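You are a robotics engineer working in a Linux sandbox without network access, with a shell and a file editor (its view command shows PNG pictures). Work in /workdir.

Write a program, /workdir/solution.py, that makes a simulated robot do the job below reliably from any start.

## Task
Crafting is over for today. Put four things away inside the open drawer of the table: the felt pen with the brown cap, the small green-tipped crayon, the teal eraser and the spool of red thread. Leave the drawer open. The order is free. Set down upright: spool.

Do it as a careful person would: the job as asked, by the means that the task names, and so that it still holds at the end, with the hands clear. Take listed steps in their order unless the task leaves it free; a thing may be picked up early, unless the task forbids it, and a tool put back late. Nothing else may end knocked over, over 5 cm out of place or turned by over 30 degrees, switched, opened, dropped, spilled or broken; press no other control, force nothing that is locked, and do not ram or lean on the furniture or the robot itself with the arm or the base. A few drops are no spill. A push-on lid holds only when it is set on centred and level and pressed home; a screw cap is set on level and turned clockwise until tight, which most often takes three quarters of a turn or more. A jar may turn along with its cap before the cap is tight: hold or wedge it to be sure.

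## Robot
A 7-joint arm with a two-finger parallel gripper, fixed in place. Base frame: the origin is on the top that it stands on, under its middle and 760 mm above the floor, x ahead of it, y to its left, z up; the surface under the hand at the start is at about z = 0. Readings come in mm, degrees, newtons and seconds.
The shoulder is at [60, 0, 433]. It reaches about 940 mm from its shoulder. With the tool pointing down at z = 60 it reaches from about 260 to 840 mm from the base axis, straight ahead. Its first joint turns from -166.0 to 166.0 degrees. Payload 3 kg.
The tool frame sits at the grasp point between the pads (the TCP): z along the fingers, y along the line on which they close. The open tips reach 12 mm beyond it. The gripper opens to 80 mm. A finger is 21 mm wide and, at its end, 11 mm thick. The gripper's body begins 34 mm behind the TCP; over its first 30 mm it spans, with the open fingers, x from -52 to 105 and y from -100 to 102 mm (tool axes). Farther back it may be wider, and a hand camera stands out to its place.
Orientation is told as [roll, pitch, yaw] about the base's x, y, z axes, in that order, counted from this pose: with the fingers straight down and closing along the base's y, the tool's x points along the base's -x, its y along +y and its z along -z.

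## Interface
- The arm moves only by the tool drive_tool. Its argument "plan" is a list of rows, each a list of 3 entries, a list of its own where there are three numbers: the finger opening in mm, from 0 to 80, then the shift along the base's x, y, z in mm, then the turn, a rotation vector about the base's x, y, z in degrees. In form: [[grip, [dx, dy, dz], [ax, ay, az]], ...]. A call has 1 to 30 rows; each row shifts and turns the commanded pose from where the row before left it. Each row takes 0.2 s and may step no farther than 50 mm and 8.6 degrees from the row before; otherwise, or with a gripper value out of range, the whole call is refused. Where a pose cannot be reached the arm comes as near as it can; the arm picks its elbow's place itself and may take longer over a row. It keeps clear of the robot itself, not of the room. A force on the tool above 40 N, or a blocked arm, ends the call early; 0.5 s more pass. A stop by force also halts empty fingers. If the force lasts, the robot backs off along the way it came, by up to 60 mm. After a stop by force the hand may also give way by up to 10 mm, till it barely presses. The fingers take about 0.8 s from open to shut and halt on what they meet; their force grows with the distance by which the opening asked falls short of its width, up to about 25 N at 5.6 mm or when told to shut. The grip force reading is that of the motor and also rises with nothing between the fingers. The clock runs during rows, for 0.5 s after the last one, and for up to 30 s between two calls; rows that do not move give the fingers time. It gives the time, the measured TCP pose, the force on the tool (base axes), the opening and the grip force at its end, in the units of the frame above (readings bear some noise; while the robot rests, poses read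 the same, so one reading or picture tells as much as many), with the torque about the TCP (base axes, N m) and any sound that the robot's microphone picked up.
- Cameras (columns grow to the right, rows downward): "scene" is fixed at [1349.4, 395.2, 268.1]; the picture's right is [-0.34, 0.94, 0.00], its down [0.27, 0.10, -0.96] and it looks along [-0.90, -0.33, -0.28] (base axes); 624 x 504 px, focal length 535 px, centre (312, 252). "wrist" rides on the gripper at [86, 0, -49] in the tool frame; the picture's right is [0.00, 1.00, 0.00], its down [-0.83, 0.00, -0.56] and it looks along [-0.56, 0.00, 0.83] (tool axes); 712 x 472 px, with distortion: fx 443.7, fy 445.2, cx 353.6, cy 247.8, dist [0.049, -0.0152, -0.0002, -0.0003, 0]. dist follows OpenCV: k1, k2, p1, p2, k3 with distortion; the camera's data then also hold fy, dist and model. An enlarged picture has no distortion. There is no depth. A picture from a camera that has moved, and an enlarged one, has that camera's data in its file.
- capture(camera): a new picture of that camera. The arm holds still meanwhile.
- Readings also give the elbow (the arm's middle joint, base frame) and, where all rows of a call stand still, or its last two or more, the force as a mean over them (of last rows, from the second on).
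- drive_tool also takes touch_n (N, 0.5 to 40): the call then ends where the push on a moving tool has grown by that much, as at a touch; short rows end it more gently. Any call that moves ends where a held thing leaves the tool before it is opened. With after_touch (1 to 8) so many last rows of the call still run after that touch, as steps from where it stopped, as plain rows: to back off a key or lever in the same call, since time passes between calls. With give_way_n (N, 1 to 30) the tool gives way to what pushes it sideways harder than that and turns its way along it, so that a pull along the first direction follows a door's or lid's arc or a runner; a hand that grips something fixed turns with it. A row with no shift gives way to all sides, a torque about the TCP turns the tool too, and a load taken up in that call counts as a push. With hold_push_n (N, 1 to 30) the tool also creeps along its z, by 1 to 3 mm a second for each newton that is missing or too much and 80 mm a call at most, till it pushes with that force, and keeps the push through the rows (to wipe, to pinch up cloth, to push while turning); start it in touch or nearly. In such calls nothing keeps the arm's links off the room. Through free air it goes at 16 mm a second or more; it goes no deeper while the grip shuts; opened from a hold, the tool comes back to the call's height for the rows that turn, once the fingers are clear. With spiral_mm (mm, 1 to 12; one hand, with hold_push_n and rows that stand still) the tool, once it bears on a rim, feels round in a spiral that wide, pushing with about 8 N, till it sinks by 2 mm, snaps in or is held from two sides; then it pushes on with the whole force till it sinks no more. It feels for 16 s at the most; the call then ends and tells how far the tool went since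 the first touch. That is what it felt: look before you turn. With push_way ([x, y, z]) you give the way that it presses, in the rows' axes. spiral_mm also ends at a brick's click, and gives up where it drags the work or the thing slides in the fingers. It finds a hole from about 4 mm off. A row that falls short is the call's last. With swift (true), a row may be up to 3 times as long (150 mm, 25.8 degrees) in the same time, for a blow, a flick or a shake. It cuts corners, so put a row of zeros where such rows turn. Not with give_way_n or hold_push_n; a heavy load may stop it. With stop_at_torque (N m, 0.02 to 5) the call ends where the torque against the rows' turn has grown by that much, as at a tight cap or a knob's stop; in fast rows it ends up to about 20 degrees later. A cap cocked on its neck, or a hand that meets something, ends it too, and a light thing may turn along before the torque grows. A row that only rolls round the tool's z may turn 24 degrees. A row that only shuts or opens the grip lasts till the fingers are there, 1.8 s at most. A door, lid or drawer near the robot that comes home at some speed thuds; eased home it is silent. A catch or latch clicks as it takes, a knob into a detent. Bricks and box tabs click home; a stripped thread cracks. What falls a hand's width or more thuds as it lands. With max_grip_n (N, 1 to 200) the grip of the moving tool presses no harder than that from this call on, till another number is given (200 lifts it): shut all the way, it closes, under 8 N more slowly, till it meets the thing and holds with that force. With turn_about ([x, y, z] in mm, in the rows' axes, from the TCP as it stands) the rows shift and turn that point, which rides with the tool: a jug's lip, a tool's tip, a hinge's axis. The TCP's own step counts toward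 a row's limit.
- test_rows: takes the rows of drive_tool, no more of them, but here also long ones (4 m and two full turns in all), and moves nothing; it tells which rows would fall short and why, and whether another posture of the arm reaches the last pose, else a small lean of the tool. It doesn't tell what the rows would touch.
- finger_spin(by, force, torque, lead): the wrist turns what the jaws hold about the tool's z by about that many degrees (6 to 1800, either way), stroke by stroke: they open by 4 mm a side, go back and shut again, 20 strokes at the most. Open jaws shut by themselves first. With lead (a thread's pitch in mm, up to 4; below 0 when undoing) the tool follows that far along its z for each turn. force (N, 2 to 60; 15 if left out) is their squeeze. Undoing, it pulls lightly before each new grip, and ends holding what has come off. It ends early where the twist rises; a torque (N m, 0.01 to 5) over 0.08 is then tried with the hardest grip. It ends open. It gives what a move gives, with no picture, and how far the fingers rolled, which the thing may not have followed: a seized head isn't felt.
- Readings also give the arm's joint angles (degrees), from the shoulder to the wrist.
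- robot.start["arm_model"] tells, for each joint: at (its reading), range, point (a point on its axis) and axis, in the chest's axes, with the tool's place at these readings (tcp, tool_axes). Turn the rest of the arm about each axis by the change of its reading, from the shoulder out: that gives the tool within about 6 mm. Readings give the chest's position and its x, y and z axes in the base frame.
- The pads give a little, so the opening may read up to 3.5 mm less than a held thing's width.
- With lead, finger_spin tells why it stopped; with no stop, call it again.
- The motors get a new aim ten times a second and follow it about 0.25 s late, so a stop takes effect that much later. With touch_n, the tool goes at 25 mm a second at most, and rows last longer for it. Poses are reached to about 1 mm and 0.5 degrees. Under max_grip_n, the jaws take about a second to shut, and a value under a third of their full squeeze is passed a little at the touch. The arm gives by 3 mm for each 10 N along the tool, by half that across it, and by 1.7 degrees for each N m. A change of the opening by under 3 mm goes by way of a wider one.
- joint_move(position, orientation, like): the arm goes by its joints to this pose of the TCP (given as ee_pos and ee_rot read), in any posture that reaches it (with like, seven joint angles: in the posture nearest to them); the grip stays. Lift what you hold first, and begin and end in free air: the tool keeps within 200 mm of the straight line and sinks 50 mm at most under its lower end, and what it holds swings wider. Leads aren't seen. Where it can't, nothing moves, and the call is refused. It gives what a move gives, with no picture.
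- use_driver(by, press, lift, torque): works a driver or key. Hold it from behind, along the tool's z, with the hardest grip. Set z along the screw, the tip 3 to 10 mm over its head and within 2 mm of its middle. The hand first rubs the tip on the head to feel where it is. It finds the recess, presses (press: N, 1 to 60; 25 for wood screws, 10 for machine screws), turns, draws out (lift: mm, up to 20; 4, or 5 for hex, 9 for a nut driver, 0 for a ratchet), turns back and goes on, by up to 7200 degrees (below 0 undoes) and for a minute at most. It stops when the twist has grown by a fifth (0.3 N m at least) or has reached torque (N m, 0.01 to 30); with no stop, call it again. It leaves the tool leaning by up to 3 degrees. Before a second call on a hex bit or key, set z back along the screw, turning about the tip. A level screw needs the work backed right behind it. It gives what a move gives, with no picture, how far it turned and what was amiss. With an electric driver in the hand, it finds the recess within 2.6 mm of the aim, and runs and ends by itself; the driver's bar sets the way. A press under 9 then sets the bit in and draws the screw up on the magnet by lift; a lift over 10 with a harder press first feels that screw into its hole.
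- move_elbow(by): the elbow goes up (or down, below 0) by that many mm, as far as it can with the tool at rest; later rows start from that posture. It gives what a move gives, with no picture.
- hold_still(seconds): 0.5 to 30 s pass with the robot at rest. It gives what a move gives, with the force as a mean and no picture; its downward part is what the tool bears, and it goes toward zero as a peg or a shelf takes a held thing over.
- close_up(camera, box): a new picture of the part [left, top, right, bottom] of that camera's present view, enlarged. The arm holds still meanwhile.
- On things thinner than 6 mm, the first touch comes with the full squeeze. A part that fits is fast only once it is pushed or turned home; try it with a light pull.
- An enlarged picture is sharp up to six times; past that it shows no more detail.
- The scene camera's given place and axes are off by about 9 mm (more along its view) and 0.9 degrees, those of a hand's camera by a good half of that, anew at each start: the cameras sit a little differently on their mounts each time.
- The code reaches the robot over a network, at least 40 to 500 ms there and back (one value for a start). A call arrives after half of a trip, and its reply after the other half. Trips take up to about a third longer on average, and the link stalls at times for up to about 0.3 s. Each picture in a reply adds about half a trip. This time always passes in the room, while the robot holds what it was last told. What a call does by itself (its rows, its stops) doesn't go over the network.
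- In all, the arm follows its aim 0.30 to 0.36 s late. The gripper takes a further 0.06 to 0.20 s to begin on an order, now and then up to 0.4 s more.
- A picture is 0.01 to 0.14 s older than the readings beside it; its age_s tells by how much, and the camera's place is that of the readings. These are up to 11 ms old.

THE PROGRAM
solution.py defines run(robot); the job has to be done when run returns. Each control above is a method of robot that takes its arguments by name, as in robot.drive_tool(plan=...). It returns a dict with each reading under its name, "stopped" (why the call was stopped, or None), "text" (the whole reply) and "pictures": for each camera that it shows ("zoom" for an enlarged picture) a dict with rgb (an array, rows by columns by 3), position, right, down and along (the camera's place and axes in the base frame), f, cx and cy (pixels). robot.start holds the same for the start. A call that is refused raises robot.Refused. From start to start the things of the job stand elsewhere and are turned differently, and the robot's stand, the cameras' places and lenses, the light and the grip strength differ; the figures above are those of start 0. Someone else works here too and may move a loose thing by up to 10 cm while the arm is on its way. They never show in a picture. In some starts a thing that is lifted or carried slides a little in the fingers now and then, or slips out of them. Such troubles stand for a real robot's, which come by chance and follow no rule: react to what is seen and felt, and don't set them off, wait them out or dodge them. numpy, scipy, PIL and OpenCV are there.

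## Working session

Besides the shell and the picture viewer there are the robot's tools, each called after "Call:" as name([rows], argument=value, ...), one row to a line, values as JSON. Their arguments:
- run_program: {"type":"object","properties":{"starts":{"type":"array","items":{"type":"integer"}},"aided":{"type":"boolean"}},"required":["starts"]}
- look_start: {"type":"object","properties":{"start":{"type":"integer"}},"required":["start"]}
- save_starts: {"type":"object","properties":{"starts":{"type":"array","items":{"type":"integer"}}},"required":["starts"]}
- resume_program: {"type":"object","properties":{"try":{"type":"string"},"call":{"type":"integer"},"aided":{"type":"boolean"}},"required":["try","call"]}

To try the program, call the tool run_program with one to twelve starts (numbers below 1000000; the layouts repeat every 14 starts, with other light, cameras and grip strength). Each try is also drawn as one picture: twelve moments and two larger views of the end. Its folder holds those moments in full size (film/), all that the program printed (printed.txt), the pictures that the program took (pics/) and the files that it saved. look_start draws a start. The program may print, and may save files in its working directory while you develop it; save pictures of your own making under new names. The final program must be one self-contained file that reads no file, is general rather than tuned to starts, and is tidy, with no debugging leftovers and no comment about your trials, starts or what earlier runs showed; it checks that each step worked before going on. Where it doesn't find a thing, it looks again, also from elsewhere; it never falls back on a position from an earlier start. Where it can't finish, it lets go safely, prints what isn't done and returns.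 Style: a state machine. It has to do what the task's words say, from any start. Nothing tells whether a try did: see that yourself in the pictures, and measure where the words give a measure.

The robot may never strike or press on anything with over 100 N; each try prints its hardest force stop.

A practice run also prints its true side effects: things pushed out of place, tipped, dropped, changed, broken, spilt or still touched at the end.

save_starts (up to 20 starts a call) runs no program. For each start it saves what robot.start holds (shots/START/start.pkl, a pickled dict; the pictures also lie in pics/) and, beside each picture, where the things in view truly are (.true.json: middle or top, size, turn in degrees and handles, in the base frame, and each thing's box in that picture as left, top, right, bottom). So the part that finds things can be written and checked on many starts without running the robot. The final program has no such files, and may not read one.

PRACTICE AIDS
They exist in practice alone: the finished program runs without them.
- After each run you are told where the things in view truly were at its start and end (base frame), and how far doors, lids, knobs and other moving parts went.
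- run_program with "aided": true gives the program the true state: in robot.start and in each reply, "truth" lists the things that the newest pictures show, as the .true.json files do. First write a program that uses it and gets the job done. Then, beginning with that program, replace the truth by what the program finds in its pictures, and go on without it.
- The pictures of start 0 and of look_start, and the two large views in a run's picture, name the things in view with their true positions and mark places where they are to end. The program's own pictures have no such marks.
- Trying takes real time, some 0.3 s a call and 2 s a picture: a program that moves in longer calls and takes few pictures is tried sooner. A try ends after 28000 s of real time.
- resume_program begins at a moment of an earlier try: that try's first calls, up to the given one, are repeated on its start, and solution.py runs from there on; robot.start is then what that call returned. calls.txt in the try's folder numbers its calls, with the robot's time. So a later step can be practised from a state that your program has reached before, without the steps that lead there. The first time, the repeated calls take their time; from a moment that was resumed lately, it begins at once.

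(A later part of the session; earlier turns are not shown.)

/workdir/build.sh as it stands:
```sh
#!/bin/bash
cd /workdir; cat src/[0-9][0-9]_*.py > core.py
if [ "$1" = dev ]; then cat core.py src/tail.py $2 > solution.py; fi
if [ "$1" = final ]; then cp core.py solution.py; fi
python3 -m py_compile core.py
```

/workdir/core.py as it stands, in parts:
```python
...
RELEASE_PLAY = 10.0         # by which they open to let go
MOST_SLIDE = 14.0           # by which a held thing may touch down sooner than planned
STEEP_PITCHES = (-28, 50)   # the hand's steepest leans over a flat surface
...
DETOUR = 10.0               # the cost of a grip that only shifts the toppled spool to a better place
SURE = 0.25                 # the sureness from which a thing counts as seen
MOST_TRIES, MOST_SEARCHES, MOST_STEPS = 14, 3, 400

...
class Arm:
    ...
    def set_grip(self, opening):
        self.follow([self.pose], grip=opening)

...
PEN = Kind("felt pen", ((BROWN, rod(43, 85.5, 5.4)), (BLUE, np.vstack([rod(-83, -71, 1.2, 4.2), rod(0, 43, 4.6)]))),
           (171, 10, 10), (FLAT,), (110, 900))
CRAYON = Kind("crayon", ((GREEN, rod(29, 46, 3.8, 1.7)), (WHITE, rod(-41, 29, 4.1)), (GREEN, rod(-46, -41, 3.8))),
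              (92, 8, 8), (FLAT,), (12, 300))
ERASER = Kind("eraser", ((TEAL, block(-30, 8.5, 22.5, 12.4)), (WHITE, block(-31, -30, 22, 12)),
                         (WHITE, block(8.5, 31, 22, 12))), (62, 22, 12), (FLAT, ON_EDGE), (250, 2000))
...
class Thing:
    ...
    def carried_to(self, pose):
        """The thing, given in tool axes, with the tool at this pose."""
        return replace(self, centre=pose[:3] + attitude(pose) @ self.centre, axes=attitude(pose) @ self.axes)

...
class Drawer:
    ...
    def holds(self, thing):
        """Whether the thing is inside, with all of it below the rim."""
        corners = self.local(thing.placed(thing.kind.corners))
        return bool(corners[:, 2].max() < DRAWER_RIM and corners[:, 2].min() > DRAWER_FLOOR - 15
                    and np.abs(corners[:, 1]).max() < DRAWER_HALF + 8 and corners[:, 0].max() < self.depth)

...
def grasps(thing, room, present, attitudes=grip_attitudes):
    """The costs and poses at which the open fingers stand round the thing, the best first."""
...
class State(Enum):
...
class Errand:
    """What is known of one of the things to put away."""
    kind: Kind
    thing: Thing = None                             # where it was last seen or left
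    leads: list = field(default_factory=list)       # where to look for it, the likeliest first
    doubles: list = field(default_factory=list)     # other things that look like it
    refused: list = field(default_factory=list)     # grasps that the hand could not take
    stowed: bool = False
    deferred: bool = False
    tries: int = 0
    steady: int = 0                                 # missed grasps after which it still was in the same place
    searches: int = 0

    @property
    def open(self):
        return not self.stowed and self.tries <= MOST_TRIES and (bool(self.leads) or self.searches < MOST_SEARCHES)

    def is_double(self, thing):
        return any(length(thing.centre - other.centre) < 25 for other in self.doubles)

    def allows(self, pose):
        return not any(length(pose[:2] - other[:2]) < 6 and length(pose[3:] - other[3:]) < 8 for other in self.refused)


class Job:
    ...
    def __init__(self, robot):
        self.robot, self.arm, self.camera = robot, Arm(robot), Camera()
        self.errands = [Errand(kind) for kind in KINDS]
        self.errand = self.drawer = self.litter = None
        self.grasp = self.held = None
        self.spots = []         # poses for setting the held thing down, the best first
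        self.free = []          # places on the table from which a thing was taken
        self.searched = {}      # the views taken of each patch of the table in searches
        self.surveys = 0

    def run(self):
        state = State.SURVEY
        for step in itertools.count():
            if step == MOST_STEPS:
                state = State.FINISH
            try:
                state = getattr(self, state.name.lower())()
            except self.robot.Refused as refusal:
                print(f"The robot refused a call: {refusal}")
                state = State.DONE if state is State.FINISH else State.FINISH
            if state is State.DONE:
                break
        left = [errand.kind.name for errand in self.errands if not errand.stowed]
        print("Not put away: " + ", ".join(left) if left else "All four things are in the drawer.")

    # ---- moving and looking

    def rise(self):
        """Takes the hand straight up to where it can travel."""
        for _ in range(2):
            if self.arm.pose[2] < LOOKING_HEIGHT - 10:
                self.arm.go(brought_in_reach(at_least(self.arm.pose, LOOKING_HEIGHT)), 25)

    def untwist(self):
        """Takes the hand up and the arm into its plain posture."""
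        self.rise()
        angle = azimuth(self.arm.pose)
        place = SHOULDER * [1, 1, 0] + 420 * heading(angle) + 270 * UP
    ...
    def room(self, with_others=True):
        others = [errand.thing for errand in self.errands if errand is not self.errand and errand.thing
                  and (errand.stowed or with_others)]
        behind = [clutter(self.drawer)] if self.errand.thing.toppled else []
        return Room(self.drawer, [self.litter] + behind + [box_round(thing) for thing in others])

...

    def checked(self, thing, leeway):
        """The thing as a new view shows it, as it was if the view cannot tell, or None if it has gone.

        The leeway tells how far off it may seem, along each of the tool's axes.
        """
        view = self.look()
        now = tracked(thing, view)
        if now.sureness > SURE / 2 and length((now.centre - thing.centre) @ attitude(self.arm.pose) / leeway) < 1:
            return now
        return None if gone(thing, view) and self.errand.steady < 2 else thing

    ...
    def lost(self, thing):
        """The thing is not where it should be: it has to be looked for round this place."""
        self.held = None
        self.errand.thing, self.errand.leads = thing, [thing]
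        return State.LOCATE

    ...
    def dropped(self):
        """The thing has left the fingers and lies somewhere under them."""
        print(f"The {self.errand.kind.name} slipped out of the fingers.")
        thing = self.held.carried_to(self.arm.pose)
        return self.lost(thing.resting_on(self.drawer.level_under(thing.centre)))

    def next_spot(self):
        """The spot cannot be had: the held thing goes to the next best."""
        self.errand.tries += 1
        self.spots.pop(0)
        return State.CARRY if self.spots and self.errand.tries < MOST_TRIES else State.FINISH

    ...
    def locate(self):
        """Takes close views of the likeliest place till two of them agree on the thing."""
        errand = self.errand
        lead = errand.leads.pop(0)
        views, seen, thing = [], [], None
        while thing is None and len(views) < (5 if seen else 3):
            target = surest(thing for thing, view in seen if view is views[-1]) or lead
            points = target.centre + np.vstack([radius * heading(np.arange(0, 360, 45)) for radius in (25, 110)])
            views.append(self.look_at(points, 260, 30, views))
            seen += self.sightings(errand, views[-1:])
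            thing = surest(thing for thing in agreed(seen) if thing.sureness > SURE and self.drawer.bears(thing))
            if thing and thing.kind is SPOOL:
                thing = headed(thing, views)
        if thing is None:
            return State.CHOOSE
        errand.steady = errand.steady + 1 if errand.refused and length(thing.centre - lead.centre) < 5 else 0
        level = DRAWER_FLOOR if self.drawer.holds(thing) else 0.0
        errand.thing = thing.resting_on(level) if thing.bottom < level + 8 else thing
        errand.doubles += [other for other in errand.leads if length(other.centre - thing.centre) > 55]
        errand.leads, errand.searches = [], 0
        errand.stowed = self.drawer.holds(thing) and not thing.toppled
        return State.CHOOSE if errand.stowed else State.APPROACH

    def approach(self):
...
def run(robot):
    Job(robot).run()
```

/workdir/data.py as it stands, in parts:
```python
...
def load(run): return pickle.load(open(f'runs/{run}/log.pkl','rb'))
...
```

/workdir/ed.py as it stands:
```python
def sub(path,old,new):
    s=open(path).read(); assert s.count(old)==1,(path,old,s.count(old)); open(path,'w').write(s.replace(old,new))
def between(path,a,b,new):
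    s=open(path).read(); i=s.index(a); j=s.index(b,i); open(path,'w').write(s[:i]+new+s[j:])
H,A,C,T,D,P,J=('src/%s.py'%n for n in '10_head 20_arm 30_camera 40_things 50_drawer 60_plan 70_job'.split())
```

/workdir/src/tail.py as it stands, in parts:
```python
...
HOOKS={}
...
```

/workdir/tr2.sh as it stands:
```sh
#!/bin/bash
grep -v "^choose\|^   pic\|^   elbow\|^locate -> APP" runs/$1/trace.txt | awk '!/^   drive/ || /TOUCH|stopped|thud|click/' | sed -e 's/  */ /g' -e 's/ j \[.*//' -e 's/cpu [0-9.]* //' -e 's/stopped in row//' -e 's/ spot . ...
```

Call:
run_program(starts=[53,67,41,55,29,31,35,36], aided=true)

```text
start 53: the program ran to its end; ended at 450 s after 200 calls; force stops 0; side effects: none; picture: runs/024_start53/film.png
truly, at the start (base frame, mm): felt pen middle [613.0, 251.0, 21.0], turned 53.0 degrees; table left drawer top [250.0, -200.0, -113.0], turned 0.0 degrees; crayon middle [552.0, 116.0, 4.0], turned -3.0 degrees; eraser middle [334.0, 57.0, 6.0], turned -40.0 degrees; thread spool middle [544.0, 71.0, 22.0], turned 95.0 degrees; card fence middle [550.0, 250.0, 16.0], turned -36.0 degrees; pen cap middle [676.0, 204.0, 22.0], turned 53.0 degrees; bamboo board middle [566.0, 311.0, 8.0], turned -7.0 degrees; card offcut middle [814.0, 360.0, 0.0], turned 90.0 degrees; drip tile middle [875.0, 280.0, 3.0], turned -17.0 degrees; right table drawer middle [850.0, 97.0, -90.0], slid to 0.0 (shut 0.0, open 310.0)
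truly, at the end (base frame, mm): felt pen middle [300.0, -263.0, -108.0], turned -150.0 degrees; table left drawer top [250.0, -200.0, -113.0], turned 0.0 degrees; eraser middle [318.0, -190.0, -107.0], turned 90.0 degrees; thread spool middle [327.0, -256.0, -91.0], turned -24.0 degrees; left table drawer middle [250.0, -213.0, -90.0], slid to 310.0 (shut 0.0, open 310.0); crayon middle [362.0, -245.0, -109.0], turned -23.0 degrees
truly, parts that move: right table drawer slides from 0 (shut) to 310 (open) mm: 0 at the start, 0 to 0 on the way, 0 at the end; sharpener crank turns from 0 (shut) to 360 (open) degrees: 0 at the start, 0 to 0 on the way, 0 at the end; left table drawer slides from 0 (shut) to 310 (open) mm: 310 at the start, 310 to 310 on the way, 310 at the end; wire stand turns from 0 (shut) to 125 (open) degrees: -0 at the start, -0 to -0 on the way, -0 at the end
All four things are in the drawer.
sur FE:ok CR:loc app ER:ok SP:ok SP:loc CR:ok SP:loc fin

start 67: the program ran to its end; ended at 462 s after 200 calls; force stops 0; side effects: none; picture: runs/024_start67/film.png
truly, at the start (base frame, mm): felt pen middle [613.0, 251.0, 21.0], turned 53.0 degrees; table left drawer top [250.0, -200.0, -113.0], turned 0.0 degrees; crayon middle [552.0, 116.0, 4.0], turned -3.0 degrees; eraser middle [334.0, 57.0, 6.0], turned -40.0 degrees; thread spool middle [544.0, 71.0, 22.0], turned 95.0 degrees; foam egg middle [335.0, 502.0, 27.0], turned -70.0 degrees; foam ball middle [273.0, 495.0, 20.0], turned 0.0 degrees; art brush middle [145.0, 292.0, 5.0], turned 1.0 degrees; water bowl middle [140.0, 385.0, 25.0], turned 0.0 degrees; art brush middle [133.0, 262.0, 5.0], turned 4.0 degrees; card fence middle [550.0, 250.0, 16.0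], turned -36.0 degrees; craft chick middle [414.0, 531.0, 38.0], turned -14.0 degrees; foam ball middle [229.0, 514.0, 20.0], turned 20.0 degrees; foam crumb middle [452.0, 495.0, 3.0], turned 65.0 degrees; bamboo board middle [566.0, 311.0, 8.0], turned -7.0 degrees; paint jar lid middle [165.0, 515.0, 44.0], turned 0.0 degrees
truly, at the end (base frame, mm): felt pen middle [299.0, -261.0, -108.0], turned -150.0 degrees; table left drawer top [250.0, -200.0, -113.0], turned 0.0 degrees; crayon middle [256.0, -279.0, -109.0], turned 90.0 degrees; eraser middle [321.0, -186.0, -107.0], turned 90.0 degrees; thread spool middle [326.0, -258.0, -92.0], turned -25.0 degrees; left table drawer middle [250.0, -213.0, -90.0], slid to 310.0 (shut 0.0, open 310.0); crayon middle [362.0, -245.0, -109.0], turned -23.0 degrees; crayon middle [192.0, -273.0, -109.0], turned 24.0 degrees; pen cap middle [260.0, -193.0, -107.0], turned -150.0 degrees
truly, parts that move: sharpener crank turns from 0 (shut) to 360 (open) degrees: 0 at the start, 0 to 0 on the way, 0 at the end; left table drawer slides from 0 (shut) to 310 (open) mm: 310 at the start, 310 to 310 on the way, 310 at the end; right table drawer slides from 0 (shut) to 310 (open) mm: 0 at the start, 0 to 0 on the way, 0 at the end
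All four things are in the drawer.
sur FE:ok CR:loc app ER:ok SP:ok SP:loc CR:ok SP:loc fin

start 41: the program ran to its end; ended at 487 s after 184 calls; force stops 0; side effects: none; picture: runs/024_start41/film.png
truly, at the start (base frame, mm): felt pen middle [310.0, -46.0, 21.0], turned -82.0 degrees; table left drawer top [247.0, 530.0, -113.0], turned -135.0 degrees; crayon middle [301.0, 254.0, 4.0], turned 41.0 degrees; eraser middle [441.0, 509.0, 6.0], turned -51.0 degrees; thread spool middle [325.0, 414.0, 22.0], turned -91.0 degrees; left table drawer middle [238.0, 540.0, -90.0], slid to 310.0 (shut 0.0, open 310.0); card fence middle [353.0, 0.0, 16.0], turned -171.0 degrees; sponge middle [658.0, 389.0, 16.0]; art brush middle [657.0, 286.0, 5.0], turned -131.0 degrees; art brush middle [670.0, 257.0, 5.0], turned -134.0 degrees
truly, at the end (base frame, mm): felt pen middle [204.0, 565.0, -108.0], turned 15.0 degrees; table left drawer top [247.0, 530.0, -113.0], turned -135.0 degrees; crayon middle [276.0, 611.0, -109.0], turned -85.0 degrees; eraser middle [161.0, 541.0, -107.0], turned -35.0 degrees; thread spool middle [244.0, 570.0, -91.0], turned 166.0 degrees; pen cap middle [225.0, 490.0, -107.0], turned 15.0 degrees; left table drawer middle [238.0, 540.0, -90.0], slid to 310.0 (shut 0.0, open 310.0); crayon middle [137.0, 483.0, -109.0], turned -158.0 degrees
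truly, parts that move: left table drawer slides from 0 (shut) to 310 (open) mm: 310 at the start, 310 to 310 on the way, 310 at the end; wire stand turns from 0 (shut) to 125 (open) degrees: -0 at the start, -0 to -0 on the way, -0 at the end; right table drawer slides from 0 (shut) to 310 (open) mm: 0 at the start, 0 to 0 on the way, 0 at the end
All four things are in the drawer.
sur FE:ok CR:ok ER:ok SP:ok SP:loc fin ['approach:short', 'felt pen slid [-0. -0. -4.] tilt 91', 'thread spool slid [ -0.  -0. -10.] tilt 0', 'thread spool slid [ -1.   0. -10.] tilt 0']

start 55: the program ran to its end; ended at 497 s after 227 calls; force stops 0; side effects: none; picture: runs/024_start55/film.png
truly, at the start (base frame, mm): felt pen middle [310.0, -46.0, 21.0], turned -82.0 degrees; table left drawer top [247.0, 530.0, -113.0], turned -135.0 degrees; crayon middle [300.0, 254.0, 4.0], turned 41.0 degrees; eraser middle [441.0, 509.0, 6.0], turned -51.0 degrees; thread spool middle [324.0, 414.0, 22.0], turned -91.0 degrees; art brush middle [657.0, 287.0, 5.0], turned -131.0 degrees; art brush middle [670.0, 257.0, 5.0], turned -134.0 degrees; sponge middle [658.0, 389.0, 16.0]; card fence middle [353.0, 0.0, 16.0], turned -171.0 degrees; water bowl middle [739.0, 195.0, 25.0], turned -135.0 degrees; bamboo board middle [386.0, -55.0, 8.0], turned -142.0 degrees; foam ball middle [723.0, 23.0, 20.0], turned -135.0 degrees; foam egg middle [684.0, -26.0, 27.0], turned 155.0 degrees; pen cap middle [232.0, -57.0, 22.0], turned -82.0 degrees; foam ball middle [767.0, 40.0, 20.0], turned -115.0 degrees; paint jar lid middle [813.0, 85.0, 44.0], turned -135.0 degrees
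truly, at the end (base frame, mm): felt pen middle [205.0, 567.0, -108.0], turned 15.0 degrees; table left drawer top [247.0, 530.0, -113.0], turned -135.0 degrees; crayon middle [276.0, 612.0, -109.0], turned -85.0 degrees; eraser middle [160.0, 543.0, -107.0], turned -35.0 degrees; thread spool middle [245.0, 574.0, -91.0], turned 58.0 degrees; pen cap middle [226.0, 492.0, -107.0], turned 15.0 degrees; left table drawer middle [238.0, 540.0, -90.0], slid to 310.0 (shut 0.0, open 310.0); crayon middle [137.0, 483.0, -109.0], turned -158.0 degrees; crayon middle [237.0, 623.0, -109.0], turned -111.0 degrees
truly, parts that move: wire stand turns from 0 (shut) to 125 (open) degrees: -0 at the start, -0 to -0 on the way, -0 at the end; left table drawer slides from 0 (shut) to 310 (open) mm: 310 at the start, 310 to 310 on the way, 310 at the end; right table drawer slides from 0 (shut) to 310 (open) mm: 0 at the start, 0 to 0 on the way, 0 at the end
The eraser slipped out of the fingers.
All four things are in the drawer.
sur FE:ok CR:ok ER:loc app gri car ER:loc app gri ER:loc app SP:ok SP:loc ER:ok SP:loc fin ['carry:the held thing left the tool; the commande', 'thread spool slid [-2.  0. -6.] tilt 1', 'thread spool slid [-1.  0. -5.] tilt 1']

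start 29: the program ran to its end; ended at 382 s after 179 calls; force stops 0; side effects: none; picture: runs/024_start29/film.png
truly, at the start (base frame, mm): felt pen middle [345.0, -10.0, 21.0], turned -82.0 degrees; table left drawer top [283.0, 566.0, -113.0], turned -135.0 degrees; crayon middle [220.0, 332.0, 4.0], turned -18.0 degrees; eraser middle [411.0, 354.0, 6.0], turned -58.0 degrees; thread spool middle [454.0, 488.0, 22.0], turned 70.0 degrees; art brush middle [692.0, 322.0, 5.0], turned -131.0 degrees; art brush middle [705.0, 292.0, 5.0], turned -134.0 degrees; card fence middle [389.0, 35.0, 16.0], turned -171.0 degrees; sponge middle [693.0, 424.0, 16.0]; water bowl middle [774.0, 230.0, 25.0], turned -135.0 degrees; bamboo board middle [421.0, -19.0, 8.0], turned -142.0 degrees; foam egg middle [719.0, 9.0, 27.0], turned 155.0 degrees; foam ball middle [758.0, 58.0, 20.0], turned -135.0 degrees; foam ball middle [803.0, 76.0, 20.0], turned -115.0 degrees; paint jar lid middle [849.0, 120.0, 44.0], turned -135.0 degrees; foam crumb middle [631.0, -68.0, 3.0], turned -70.0 degrees
truly, at the end (base frame, mm): felt pen middle [237.0, 585.0, -108.0], turned 6.0 degrees; table left drawer top [283.0, 566.0, -113.0], turned -135.0 degrees; crayon middle [311.0, 646.0, -109.0], turned -85.0 degrees; eraser middle [189.0, 572.0, -107.0], turned -45.0 degrees; thread spool middle [282.0, 606.0, -91.0], turned -25.0 degrees; pen cap middle [244.0, 507.0, -107.0], turned 5.0 degrees; crayon middle [172.0, 518.0, -109.0], turned -158.0 degrees; left table drawer middle [273.0, 575.0, -90.0], slid to 310.0 (shut 0.0, open 310.0)
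truly, parts that move: wire stand turns from 0 (shut) to 125 (open) degrees: -0 at the start, -0 to -0 on the way, -0 at the end; left table drawer slides from 0 (shut) to 310 (open) mm: 310 at the start, 310 to 310 on the way, 310 at the end; right table drawer slides from 0 (shut) to 310 (open) mm: 0 at the start, 0 to 0 on the way, 0 at the end
All four things are in the drawer.
sur FE:ok CR:ok ER:ok SP:ok SP:loc fin

start 31: the program ran to its end; ended at 474 s after 198 calls; force stops 0; side effects: none; picture: runs/024_start31/film.png
truly, at the start (base frame, mm): felt pen middle [25.0, -380.0, 21.0], turned -172.0 degrees; table left drawer top [601.0, -318.0, -113.0], turned 135.0 degrees; crayon middle [447.0, -508.0, 4.0], turned 31.0 degrees; eraser middle [305.0, -307.0, 6.0], turned 86.0 degrees; thread spool middle [196.0, -255.0, 22.0], turned 35.0 degrees; card fence middle [70.0, -424.0, 16.0], turned 99.0 degrees; bamboo board middle [16.0, -456.0, 8.0], turned 128.0 degrees; pen cap middle [14.0, -303.0, 22.0], turned -172.0 degrees; art brush middle [327.0, -740.0, 5.0], turned 136.0 degrees; art brush middle [357.0, -728.0, 5.0], turned 139.0 degrees; foam egg middle [45.0, -754.0, 27.0], turned 65.0 degrees; craft chick middle [-32.0, -719.0, 38.0], turned 121.0 degrees; long foam slab middle [-138.0, -590.0, 11.0], turned 129.0 degrees; foam ball middle [93.0, -793.0, 20.0], turned 135.0 degrees; water bowl middle [265.0, -810.0, 25.0], turned 135.0 degrees
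truly, at the end (base frame, mm): felt pen middle [623.0, -272.0, -108.0], turned -85.0 degrees; table left drawer top [601.0, -318.0, -113.0], turned 135.0 degrees; crayon middle [657.0, -361.0, -109.0], turned -115.0 degrees; eraser middle [612.0, -328.0, -107.0], turned -115.0 degrees; thread spool middle [606.0, -225.0, -91.0], turned 36.0 degrees; crayon middle [554.0, -208.0, -109.0], turned 112.0 degrees; pen cap middle [545.0, -279.0, -107.0], turned -85.0 degrees; left table drawer middle [610.0, -309.0, -90.0], slid to 310.0 (shut 0.0, open 310.0)
truly, parts that move: left table drawer slides from 0 (shut) to 310 (open) mm: 310 at the start, 310 to 310 on the way, 310 at the end; wire stand turns from 0 (shut) to 125 (open) degrees: -0 at the start, -0 to -0 on the way, -0 at the end; right table drawer slides from 0 (shut) to 310 (open) mm: 0 at the start, 0 to 0 on the way, 0 at the end
The crayon slipped out of the fingers.
All four things are in the drawer.
sur FE:ok CR:loc app gri car CR:ok ER:ok SP:ok SP:loc fin ['carry:the held thing left the tool; the commande']

start 35: the program ran to its end; ended at 452 s after 192 calls; force stops 0; side effects: none; picture: runs/024_start35/film.png
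truly, at the start (base frame, mm): felt pen middle [451.0, 96.0, 21.0], turned -82.0 degrees; table left drawer top [389.0, 672.0, -113.0], turned -135.0 degrees; crayon middle [341.0, 308.0, 4.0], turned -159.0 degrees; eraser middle [648.0, 480.0, 6.0], turned -146.0 degrees; thread spool middle [508.0, 402.0, 22.0], turned 83.0 degrees
truly, at the end (base frame, mm): felt pen middle [328.0, 680.0, -108.0], turned 5.0 degrees; table left drawer top [389.0, 672.0, -113.0], turned -135.0 degrees; crayon middle [378.0, 667.0, -109.0], turned 146.0 degrees; eraser middle [281.0, 674.0, -107.0], turned -44.0 degrees; thread spool middle [372.0, 642.0, -91.0], turned -43.0 degrees; card fence middle [495.0, 141.0, 16.0], turned -171.0 degrees; pen cap middle [335.0, 602.0, -107.0], turned 5.0 degrees
truly, parts that move: glue gun trigger turns from 0 (shut) to 24 (open) degrees: -0 at the start, -0 to -0 on the way, -0 at the end; socket switch turns from -11 (shut) to 11 (open) degrees: -11 at the start, -11 to -11 on the way, -11 at the end; left table drawer slides from 0 (shut) to 310 (open) mm: 310 at the start, 310 to 310 on the way, 310 at the end; wire stand turns from 0 (shut) to 125 (open) degrees: -0 at the start, -0 to -0 on the way, -0 at the end; right table drawer slides from 0 (shut) to 310 (open) mm: 0 at the start, 0 to 0 on the way, 0 at the end
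All four things are in the drawer.
sur sea FE:ok CR:ok ER:ok SP:ok SP:loc fin

start 36: the program ran to its end; ended at 401 s after 185 calls; force stops 0; side effects: none; picture: runs/024_start36/film.png
truly, at the start (base frame, mm): felt pen middle [337.0, -252.0, 21.0], turned -127.0 degrees; table left drawer top [700.0, 200.0, -113.0], turned 180.0 degrees; crayon middle [653.0, -79.0, 4.0], turned -62.0 degrees; eraser middle [781.0, 7.0, 6.0], turned 164.0 degrees; thread spool middle [690.0, 78.0, 22.0], turned 43.0 degrees; crayon middle [589.0, 244.0, -109.0], turned 157.0 degrees
truly, at the end (base frame, mm): felt pen middle [693.0, 257.0, -108.0], turned -29.0 degrees; table left drawer top [700.0, 200.0, -113.0], turned 180.0 degrees; crayon middle [651.0, 269.0, -109.0], turned -90.0 degrees; eraser middle [728.0, 211.0, -107.0], turned -70.0 degrees; thread spool middle [624.0, 255.0, -91.0], turned 103.0 degrees; crayon middle [589.0, 244.0, -109.0], turned 157.0 degrees; pen cap middle [655.0, 189.0, -107.0], turned -29.0 degrees; left table drawer middle [700.0, 213.0, -90.0], slid to 310.0 (shut 0.0, open 310.0)
truly, parts that move: wire stand turns from 0 (shut) to 125 (open) degrees: -0 at the start, -0 to -0 on the way, -0 at the end; left table drawer slides from 0 (shut) to 310 (open) mm: 310 at the start, 310 to 310 on the way, 310 at the end; right table drawer slides from 0 (shut) to 310 (open) mm: 0 at the start, 0 to 0 on the way, 0 at the end
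All four things are in the drawer.
sur sea FE:ok CR:ok ER:ok SP:ok SP:loc fin ['eraser slid [ 0.  1. -5.] tilt 2', 'eraser slid [ 0.  1. -6.] tilt 1']
```

```bash
cd /workdir && cat > last.py <<'E'
import pickle,sys,numpy as np,glob
for p in sys.argv[1:]:
    D=pickle.load(open(p+'/log.pkl','rb')); out={}
    for r in D['log'][-4:]:
        for t in r['truth'] or []:
            if t['name'] in('felt pen','crayon','eraser','thread spool'): out[(t['name'][:6],)+tuple(np.round(np.array(t['centre'][:2])/12).astype(int))]=(t['name'][:6],[int(x) for x in t['centre']],t.get('tilt'))
    print(p,*out.values())
E
python3 last.py runs/024_start53; grep -n "keys\|test\|refused" runs/024_start{41,53,67,55,29,31}/trace.txt | cut -c1-220; ./tr2.sh 024_start55 1 100 | grep -v "^inspect\|^finish\|^let_go" | sed -n '/approach -> GRIP t [0-9.]* eraser/,$p' | head -40
```

```text
runs/024_start53 ('felt p', [300, -263, -108], 91) ('crayon', [257, -278, -109], 0) ('eraser', [318, -190, -107], 0) ('thread', [327, -256, -91], 0) ('crayon', [192, -273, -109], 0) ('crayon', [362, -245, -109], 0)
runs/024_start41/trace.txt:28:   keys {'out of reach, approached as far as the arm can': "row 4 (row 4: the arm would meet the robot's body; short by 14.0 mm and 7.0 degrees)"}
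approach -> GRIP t 273.7 eraser [440.5 511.3 6.2] yaw -51 s 0.80 w 39.9
 grasp [440.5 511.3 13.2 128.9 0. -0. ]
 drive 11 2 [440.1, 510.9, 12.0] w 39.9 F [-0.2, -0.6, 1.0]  9: TOUCH 
 shut [440.2, 511.0, 13.0] w 20.9 F [0.4, -0.3, 0.1]
grip -> CARRY t 284.1 eraser [440.5 511.3 6.2] yaw -51 s 0.80 w 20.9
 drive 7 None [345.3, 532.7, 73.1] w 0.1 F [0.2, 0.6, -0.2]  7: the held thing left the tool 
carry -> LOCATE t 288.1 eraser [ 345.3 532.7 -106.7] yaw -35 s 0.80 w 0.1
approach -> GRIP t 322.9 eraser [426.6 512. 6.2] yaw -42 s 0.83 w 40.0
 grasp [426.6 512. 13.2 138. 0. -0. ]
 drive 11 2 [427.0, 511.8, 12.0] w 40.4 F [-0.1, 0.7, 1.1]  10: TOUCH 
grip -> LOCATE t 331.7 eraser [426.6 512. 6.2] yaw -42 s 0.83 w 40.1
approach -> CHOOSE t 338.1 eraser [363.6 436.2 6.2] yaw -42 s 0.69 w 0.0
approach -> GRIP t 365.3 spool [323.7 413.9 21.5] yaw 0 up s 0.80 w 45.6
 grasp [323.7 413.9 29. 210. 0. -0. ]
 shut [324.0, 413.8, 29.4] w 27.1 F [0.2, 0.0, 0.0]
grip -> CARRY t 372.6 spool [323.7 413.9 21.5] yaw 0 up s 0.80 w 27.1
 inhand [-1.6 0.1 -5.6] tilt 1
carry -> SET_DOWN t 387.8 spool [323.7 413.9 21.5] yaw 0 up s 0.80 w 26.6
 drive 22 2 [246.1, 573.9, -77.8] w 26.6 F [-0.3, 0.2, 0.4]  12: TOUCH 
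 inhand [-1.4 0.2 -5.3] tilt 1
set_down -> LET_GO t 398.4 spool [323.7 413.9 21.5] yaw 0 up s 0.80 w 26.6
locate -> CHOOSE t 423.4 spool [245.6 574.8 -91.5] yaw 0 up s 0.68 w 0.2
approach -> GRIP t 442.6 eraser [362.4 436.8 6.2] yaw -42 s 0.84 w 40.0
 grasp [362.4 436.8 13.2 137.8 0. -0. ]
 drive 11 2 [362.0, 437.2, 12.0] w 40.0 F [0.0, 0.7, 0.6]  10: TOUCH 
 shut [362.1, 437.3, 13.1] w 21.2 F [-0.3, -1.6, 0.6]
grip -> CARRY t 453.2 eraser [362.4 436.8 6.2] yaw -42 s 0.84 w 21.2
 inhand [ 0.2 -0.5 -0.1] tilt 0
carry -> SET_DOWN t 457.9 eraser [362.4 436.8 6.2] yaw -42 s 0.84 w 21.2
 drive 20 2 [158.5, 544.2, -99.8] w 20.8 F [1.1, 0.6, 0.8]  16: TOUCH 
 inhand [ 1.1 -0.9 -0.3] tilt 0
set_down -> LET_GO t 469.2 eraser [362.4 436.8 6.2] yaw -42 s 0.84 w 20.8
locate -> CHOOSE t 491.1 spool [245.9 574.5 -91.5] yaw 0 up s 0.71 w 0.0
```

```bash
cd /workdir && python3 - <<'E'
from ed import *
sub(H,'MOST_SLIDE = 14.0 ','MOST_SLIDE = 21.0 ')
sub(J,'''    deferred: bool = False
''','''    fell: bool = False                              # it slipped, and has not been set down since
    deferred: bool = False
''')
sub(J,'''        thing = self.held.carried_to(self.arm.pose)
        return self.lost(thing.resting_on''','''        self.errand.fell = True
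        thing = self.held.carried_to(self.arm.pose)
        return self.lost(thing.resting_on''')
sub(J,'''        errand.stowed = self.drawer.holds(thing) and not thing.toppled
        return State.CHOOSE if errand.stowed else State.APPROACH
''','''        errand.stowed = self.drawer.holds(thing) and not thing.toppled and not self.worth_resetting(errand)
        return State.CHOOSE if errand.stowed else State.APPROACH
''')
sub(J,'''    def checked(self, thing, leeway):''','''    def worth_resetting(self, errand):
        """Whether the thing only fell into the drawer, and can well be taken up and set down properly."""
        return errand.fell and errand.tries < MOST_TRIES // 2 and any(
            cost < DETOUR for cost, _ in grasps(errand.thing, self.room(), self.arm.pose))

    def checked(self, thing, leeway):''')
sub(J,'''        self.held = None
        errand.thing = thing.resting_on''','''        self.held, errand.fell = None, False
        errand.thing = thing.resting_on''')
E
cat > hook_drop.py <<'E'

# ---- practice hook: only one kind; the fingers open once over the drawer
_done=[]
def _only(job):
    y=round(job.drawer.origin[1]/10); x=round(job.drawer.origin[0]/10)
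    k={12:ERASER,-38:CRAYON,51:PEN}.get(y,ERASER)
    job.errands=[e for e in job.errands if e.kind is k]
    if x==70: job.worth_resetting=lambda e: False
def _drop(job):
    if _done: return
    _done.append(1); job.arm.set_grip(40); job.arm.set_grip(0)
HOOKS['pre_choose']=_only
HOOKS['pre_set_down']=_drop
E
./build.sh dev hook_drop.py
```

```text
(no output)
```

Call:
run_program(starts=[0,10,2,1], aided=true)

```text
start 0: the program ran to its end; ended at 210 s after 94 calls; force stops 0; side effects: none; picture: runs/025_start0/film.png
truly, at the start (base frame, mm): felt pen middle [287.0, -252.0, 21.0], turned -127.0 degrees; table left drawer top [650.0, 200.0, -113.0], turned 180.0 degrees; crayon middle [613.0, 51.0, 4.0], turned -107.0 degrees; eraser middle [464.0, -14.0, 6.0], turned -117.0 degrees; thread spool middle [521.0, 40.0, 22.0], turned 30.0 degrees; card fence middle [349.0, -250.0, 16.0], turned 144.0 degrees; pen cap middle [224.0, -204.0, 22.0], turned -127.0 degrees
truly, at the end (base frame, mm): felt pen middle [287.0, -252.0, 21.0], turned -127.0 degrees; table left drawer top [650.0, 200.0, -113.0], turned 180.0 degrees; crayon middle [613.0, 51.0, 4.0], turned -107.0 degrees; eraser middle [621.0, 273.0, -107.0], turned -90.0 degrees; thread spool middle [521.0, 40.0, 22.0], turned 30.0 degrees; crayon middle [539.0, 244.0, -109.0], turned 157.0 degrees; left table drawer middle [650.0, 213.0, -90.0], slid to 310.0 (shut 0.0, open 310.0)
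truly, parts that move: glue gun trigger turns from 0 (shut) to 24 (open) degrees: -0 at the start, -0 to -0 on the way, -0 at the end; wire stand turns from 0 (shut) to 125 (open) degrees: -0 at the start, -0 to -0 on the way, -0 at the end; left table drawer slides from 0 (shut) to 310 (open) mm: 310 at the start, 310 to 310 on the way, 310 at the end; right table drawer slides from 0 (shut) to 310 (open) mm: 0 at the start, 0 to 0 on the way, 0 at the end
The eraser slipped out of the fingers.
All four things are in the drawer.
sur ER:loc app gri car set ER:ok fin

start 10: the program ran to its end; ended at 178 s after 84 calls; force stops 0; side effects: eraser was dropped, not set down; picture: runs/025_start10/film.png
truly, at the start (base frame, mm): felt pen middle [337.0, -252.0, 21.0], turned -127.0 degrees; table left drawer top [700.0, 200.0, -113.0], turned 180.0 degrees; crayon middle [384.0, -111.0, 4.0], turned 21.0 degrees; eraser middle [500.0, -4.0, 6.0], turned -158.0 degrees; thread spool middle [428.0, -10.0, 22.0], turned 158.0 degrees; card fence middle [399.0, -250.0, 16.0], turned 144.0 degrees; pen cap middle [274.0, -204.0, 22.0], turned -127.0 degrees; crayon middle [589.0, 244.0, -109.0], turned 157.0 degrees; left table drawer middle [700.0, 213.0, -90.0], slid to 310.0 (shut 0.0, open 310.0)
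truly, at the end (base frame, mm): felt pen middle [337.0, -252.0, 21.0], turned -127.0 degrees; table left drawer top [700.0, 200.0, -113.0], turned 180.0 degrees; crayon middle [384.0, -111.0, 4.0], turned 21.0 degrees; eraser middle [665.0, 264.0, -107.0], turned -90.0 degrees; thread spool middle [428.0, -10.0, 22.0], turned 158.0 degrees; crayon middle [589.0, 244.0, -109.0], turned 157.0 degrees; left table drawer middle [700.0, 213.0, -90.0], slid to 310.0 (shut 0.0, open 310.0)
truly, parts that move: left table drawer slides from 0 (shut) to 310 (open) mm: 310 at the start, 310 to 310 on the way, 310 at the end; glue gun trigger turns from 0 (shut) to 24 (open) degrees: -0 at the start, -0 to -0 on the way, -0 at the end; wire stand turns from 0 (shut) to 125 (open) degrees: -0 at the start, -0 to -0 on the way, -0 at the end; right table drawer slides from 0 (shut) to 310 (open) mm: 0 at the start, 0 to 0 on the way, 0 at the end
The eraser slipped out of the fingers.
All four things are in the drawer.
sur ER:loc app gri ER:loc app gri car set ER:loc fin

start 2: the program ran to its end; ended at 224 s after 96 calls; force stops 0; side effects: none; picture: runs/025_start2/film.png
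truly, at the start (base frame, mm): felt pen middle [25.0, -380.0, 21.0], turned -172.0 degrees; table left drawer top [601.0, -318.0, -113.0], turned 135.0 degrees; crayon middle [301.0, -414.0, 4.0], turned -56.0 degrees; eraser middle [332.0, -302.0, 6.0], turned 179.0 degrees; thread spool middle [374.0, -366.0, 22.0], turned 115.0 degrees; crayon middle [554.0, -208.0, -109.0], turned 112.0 degrees; left table drawer middle [610.0, -309.0, -90.0], slid to 310.0 (shut 0.0, open 310.0)
truly, at the end (base frame, mm): felt pen middle [25.0, -380.0, 21.0], turned -172.0 degrees; table left drawer top [601.0, -318.0, -113.0], turned 135.0 degrees; crayon middle [301.0, -414.0, 4.0], turned -56.0 degrees; eraser middle [630.0, -253.0, -107.0], turned -145.0 degrees; thread spool middle [374.0, -366.0, 22.0], turned 115.0 degrees; crayon middle [554.0, -208.0, -109.0], turned 112.0 degrees; left table drawer middle [610.0, -309.0, -90.0], slid to 310.0 (shut 0.0, open 310.0)
truly, parts that move: left table drawer slides from 0 (shut) to 310 (open) mm: 310 at the start, 310 to 310 on the way, 310 at the end
The eraser slipped out of the fingers.
All four things are in the drawer.
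sur ER:loc app gri car set ER:ok fin

start 1: the program ran to its end; ended at 225 s after 98 calls; force stops 0; side effects: none; picture: runs/025_start1/film.png
truly, at the start (base frame, mm): felt pen middle [345.0, -10.0, 21.0], turned -82.0 degrees; table left drawer top [283.0, 566.0, -113.0], turned -135.0 degrees; crayon middle [220.0, 332.0, 4.0], turned -18.0 degrees; eraser middle [411.0, 354.0, 6.0], turned -58.0 degrees; thread spool middle [454.0, 488.0, 22.0], turned 70.0 degrees; crayon middle [172.0, 518.0, -109.0], turned -158.0 degrees; left table drawer middle [273.0, 575.0, -90.0], slid to 310.0 (shut 0.0, open 310.0)
truly, at the end (base frame, mm): felt pen middle [228.0, 581.0, -108.0], turned 85.0 degrees; table left drawer top [283.0, 566.0, -113.0], turned -135.0 degrees; crayon middle [220.0, 332.0, 4.0], turned -18.0 degrees; eraser middle [411.0, 354.0, 6.0], turned -58.0 degrees; thread spool middle [454.0, 488.0, 22.0], turned 70.0 degrees; crayon middle [172.0, 518.0, -109.0], turned -158.0 degrees; left table drawer middle [273.0, 575.0, -90.0], slid to 310.0 (shut 0.0, open 310.0); pen cap middle [306.0, 575.0, -107.0], turned 85.0 degrees
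truly, parts that move: left table drawer slides from 0 (shut) to 310 (open) mm: 310 at the start, 310 to 310 on the way, 310 at the end; wire stand turns from 0 (shut) to 125 (open) degrees: -0 at the start, -0 to -0 on the way, -0 at the end; right table drawer slides from 0 (shut) to 310 (open) mm: 0 at the start, 0 to 0 on the way, 0 at the end
The felt pen slipped out of the fingers.
All four things are in the drawer.
sur FE:loc app gri car set FE:ok fin
```

```bash
cd /workdir && ./tr2.sh 025_start10 7 8; python3 - <<'E'
from ed import *
between(J,'    def run(self):','    # ---- moving and looking','''    def run(self):
        state = State.SURVEY
        for step in itertools.count():
            if step == MOST_STEPS:
                state = State.FINISH
            try:
                state = getattr(self, state.name.lower())()
            except self.robot.Refused as refusal:
                print(f"The robot refused a call: {refusal}")
                state = self.after_refusal(state)
            if state is State.DONE:
                break
        left = [errand.kind.name for errand in self.errands if not errand.stowed]
        print("Not put away: " + ", ".join(left) if left else "All four things are in the drawer.")

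    def after_refusal(self, state):
        """The state to go on from when the robot has refused a call in this one."""
        self.refusals += 1
        if state is State.FINISH:
            return State.DONE
        if self.refusals > MOST_REFUSALS:
            return State.FINISH
        if self.held:
            return self.next_spot()
        return State.CHOOSE if self.errand else State.SURVEY

''')
sub(J,'self.surveys = 0\n','self.surveys = self.refusals = 0\n')
sub(H,'MOST_TRIES, MOST_SEARCHES, MOST_STEPS = 14, 3, 400','MOST_TRIES, MOST_SEARCHES, MOST_REFUSALS, MOST_STEPS = 14, 3, 4, 400')
E
./build.sh; python3 -m pyflakes core.py 2>&1 | head; awk 'length>120{print FILENAME":"FNR": "length": "$0}' src/[0-9]*.py; python3 - <<'E'
import ast,re
s=open('/workdir/core.py').read(); t=ast.parse(s)
names=set()
for n in ast.walk(t):
    if isinstance(n,(ast.FunctionDef,ast.ClassDef)): names.add(n.name)
    if isinstance(n,ast.Name) and isinstance(n.ctx,ast.Store): names.add(n.id)
    if isinstance(n,ast.Attribute) and isinstance(n.ctx,ast.Store): names.add(n.attr)
    if isinstance(n,ast.alias): names.add(n.asname or n.name)
    if isinstance(n,ast.arg): names.add(n.arg)
print([n for n in names if len(re.findall(r'\b%s\b'%re.escape(n),s))<2])
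E
```

```text
approach -> GRIP t 104.7 eraser [500.4 -4.6 6.2] yaw -157 s 0.74 w 40.2
 grasp [500.4 -4.6 13.2 22.6 0. -0. ]
 drive 10 2 [500.2, -4.5, 12.1] w 40.2 F [0.1, 0.6, 0.2]  8: TOUCH 
 shut [500.4, -4.5, 14.1] w 0.0 F [-0.6, -0.4, 0.0]
grip -> LOCATE t 116.4 eraser [500.4 -4.6 6.2] yaw -157 s 0.74 w 32.8
approach -> GRIP t 132.0 eraser [558.6 56.1 6.2] yaw -148 s 0.78 w 40.0
 grasp [558.6 56.1 13.2 32.1 0. -0. ]
 drive 11 2 [558.6, 56.1, 12.1] w 40.0 F [0.2, -0.6, 0.5]  9: TOUCH 
python3.13: No module named pyflakes
src/40_things.py:206: 126:                 spill = max((np.percentile(evidence[zone], share) for zone, share in zones if self.area(zone) > 8), default=0)
src/40_things.py:232: 124:     return replace(thing, sureness=float(np.mean([Cutout(view, [thing]).adapted(thing).sureness(thing) for view in views])))
src/60_plan.py:66: 125:         cells = np.clip((self.drawer.local(points)[..., :2] - self.corner).astype(int), 0, np.array(self.distance.shape) - 1)
src/70_job.py:172: 123:             if thing.sureness > SURE and all(length(thing.centre - other.centre) > 55 for other in leads + errand.doubles):
['set_down', 'inspect', 'approach', 'finish', 'carry', 'survey', 'let_go', 'choose', 'locate']
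```

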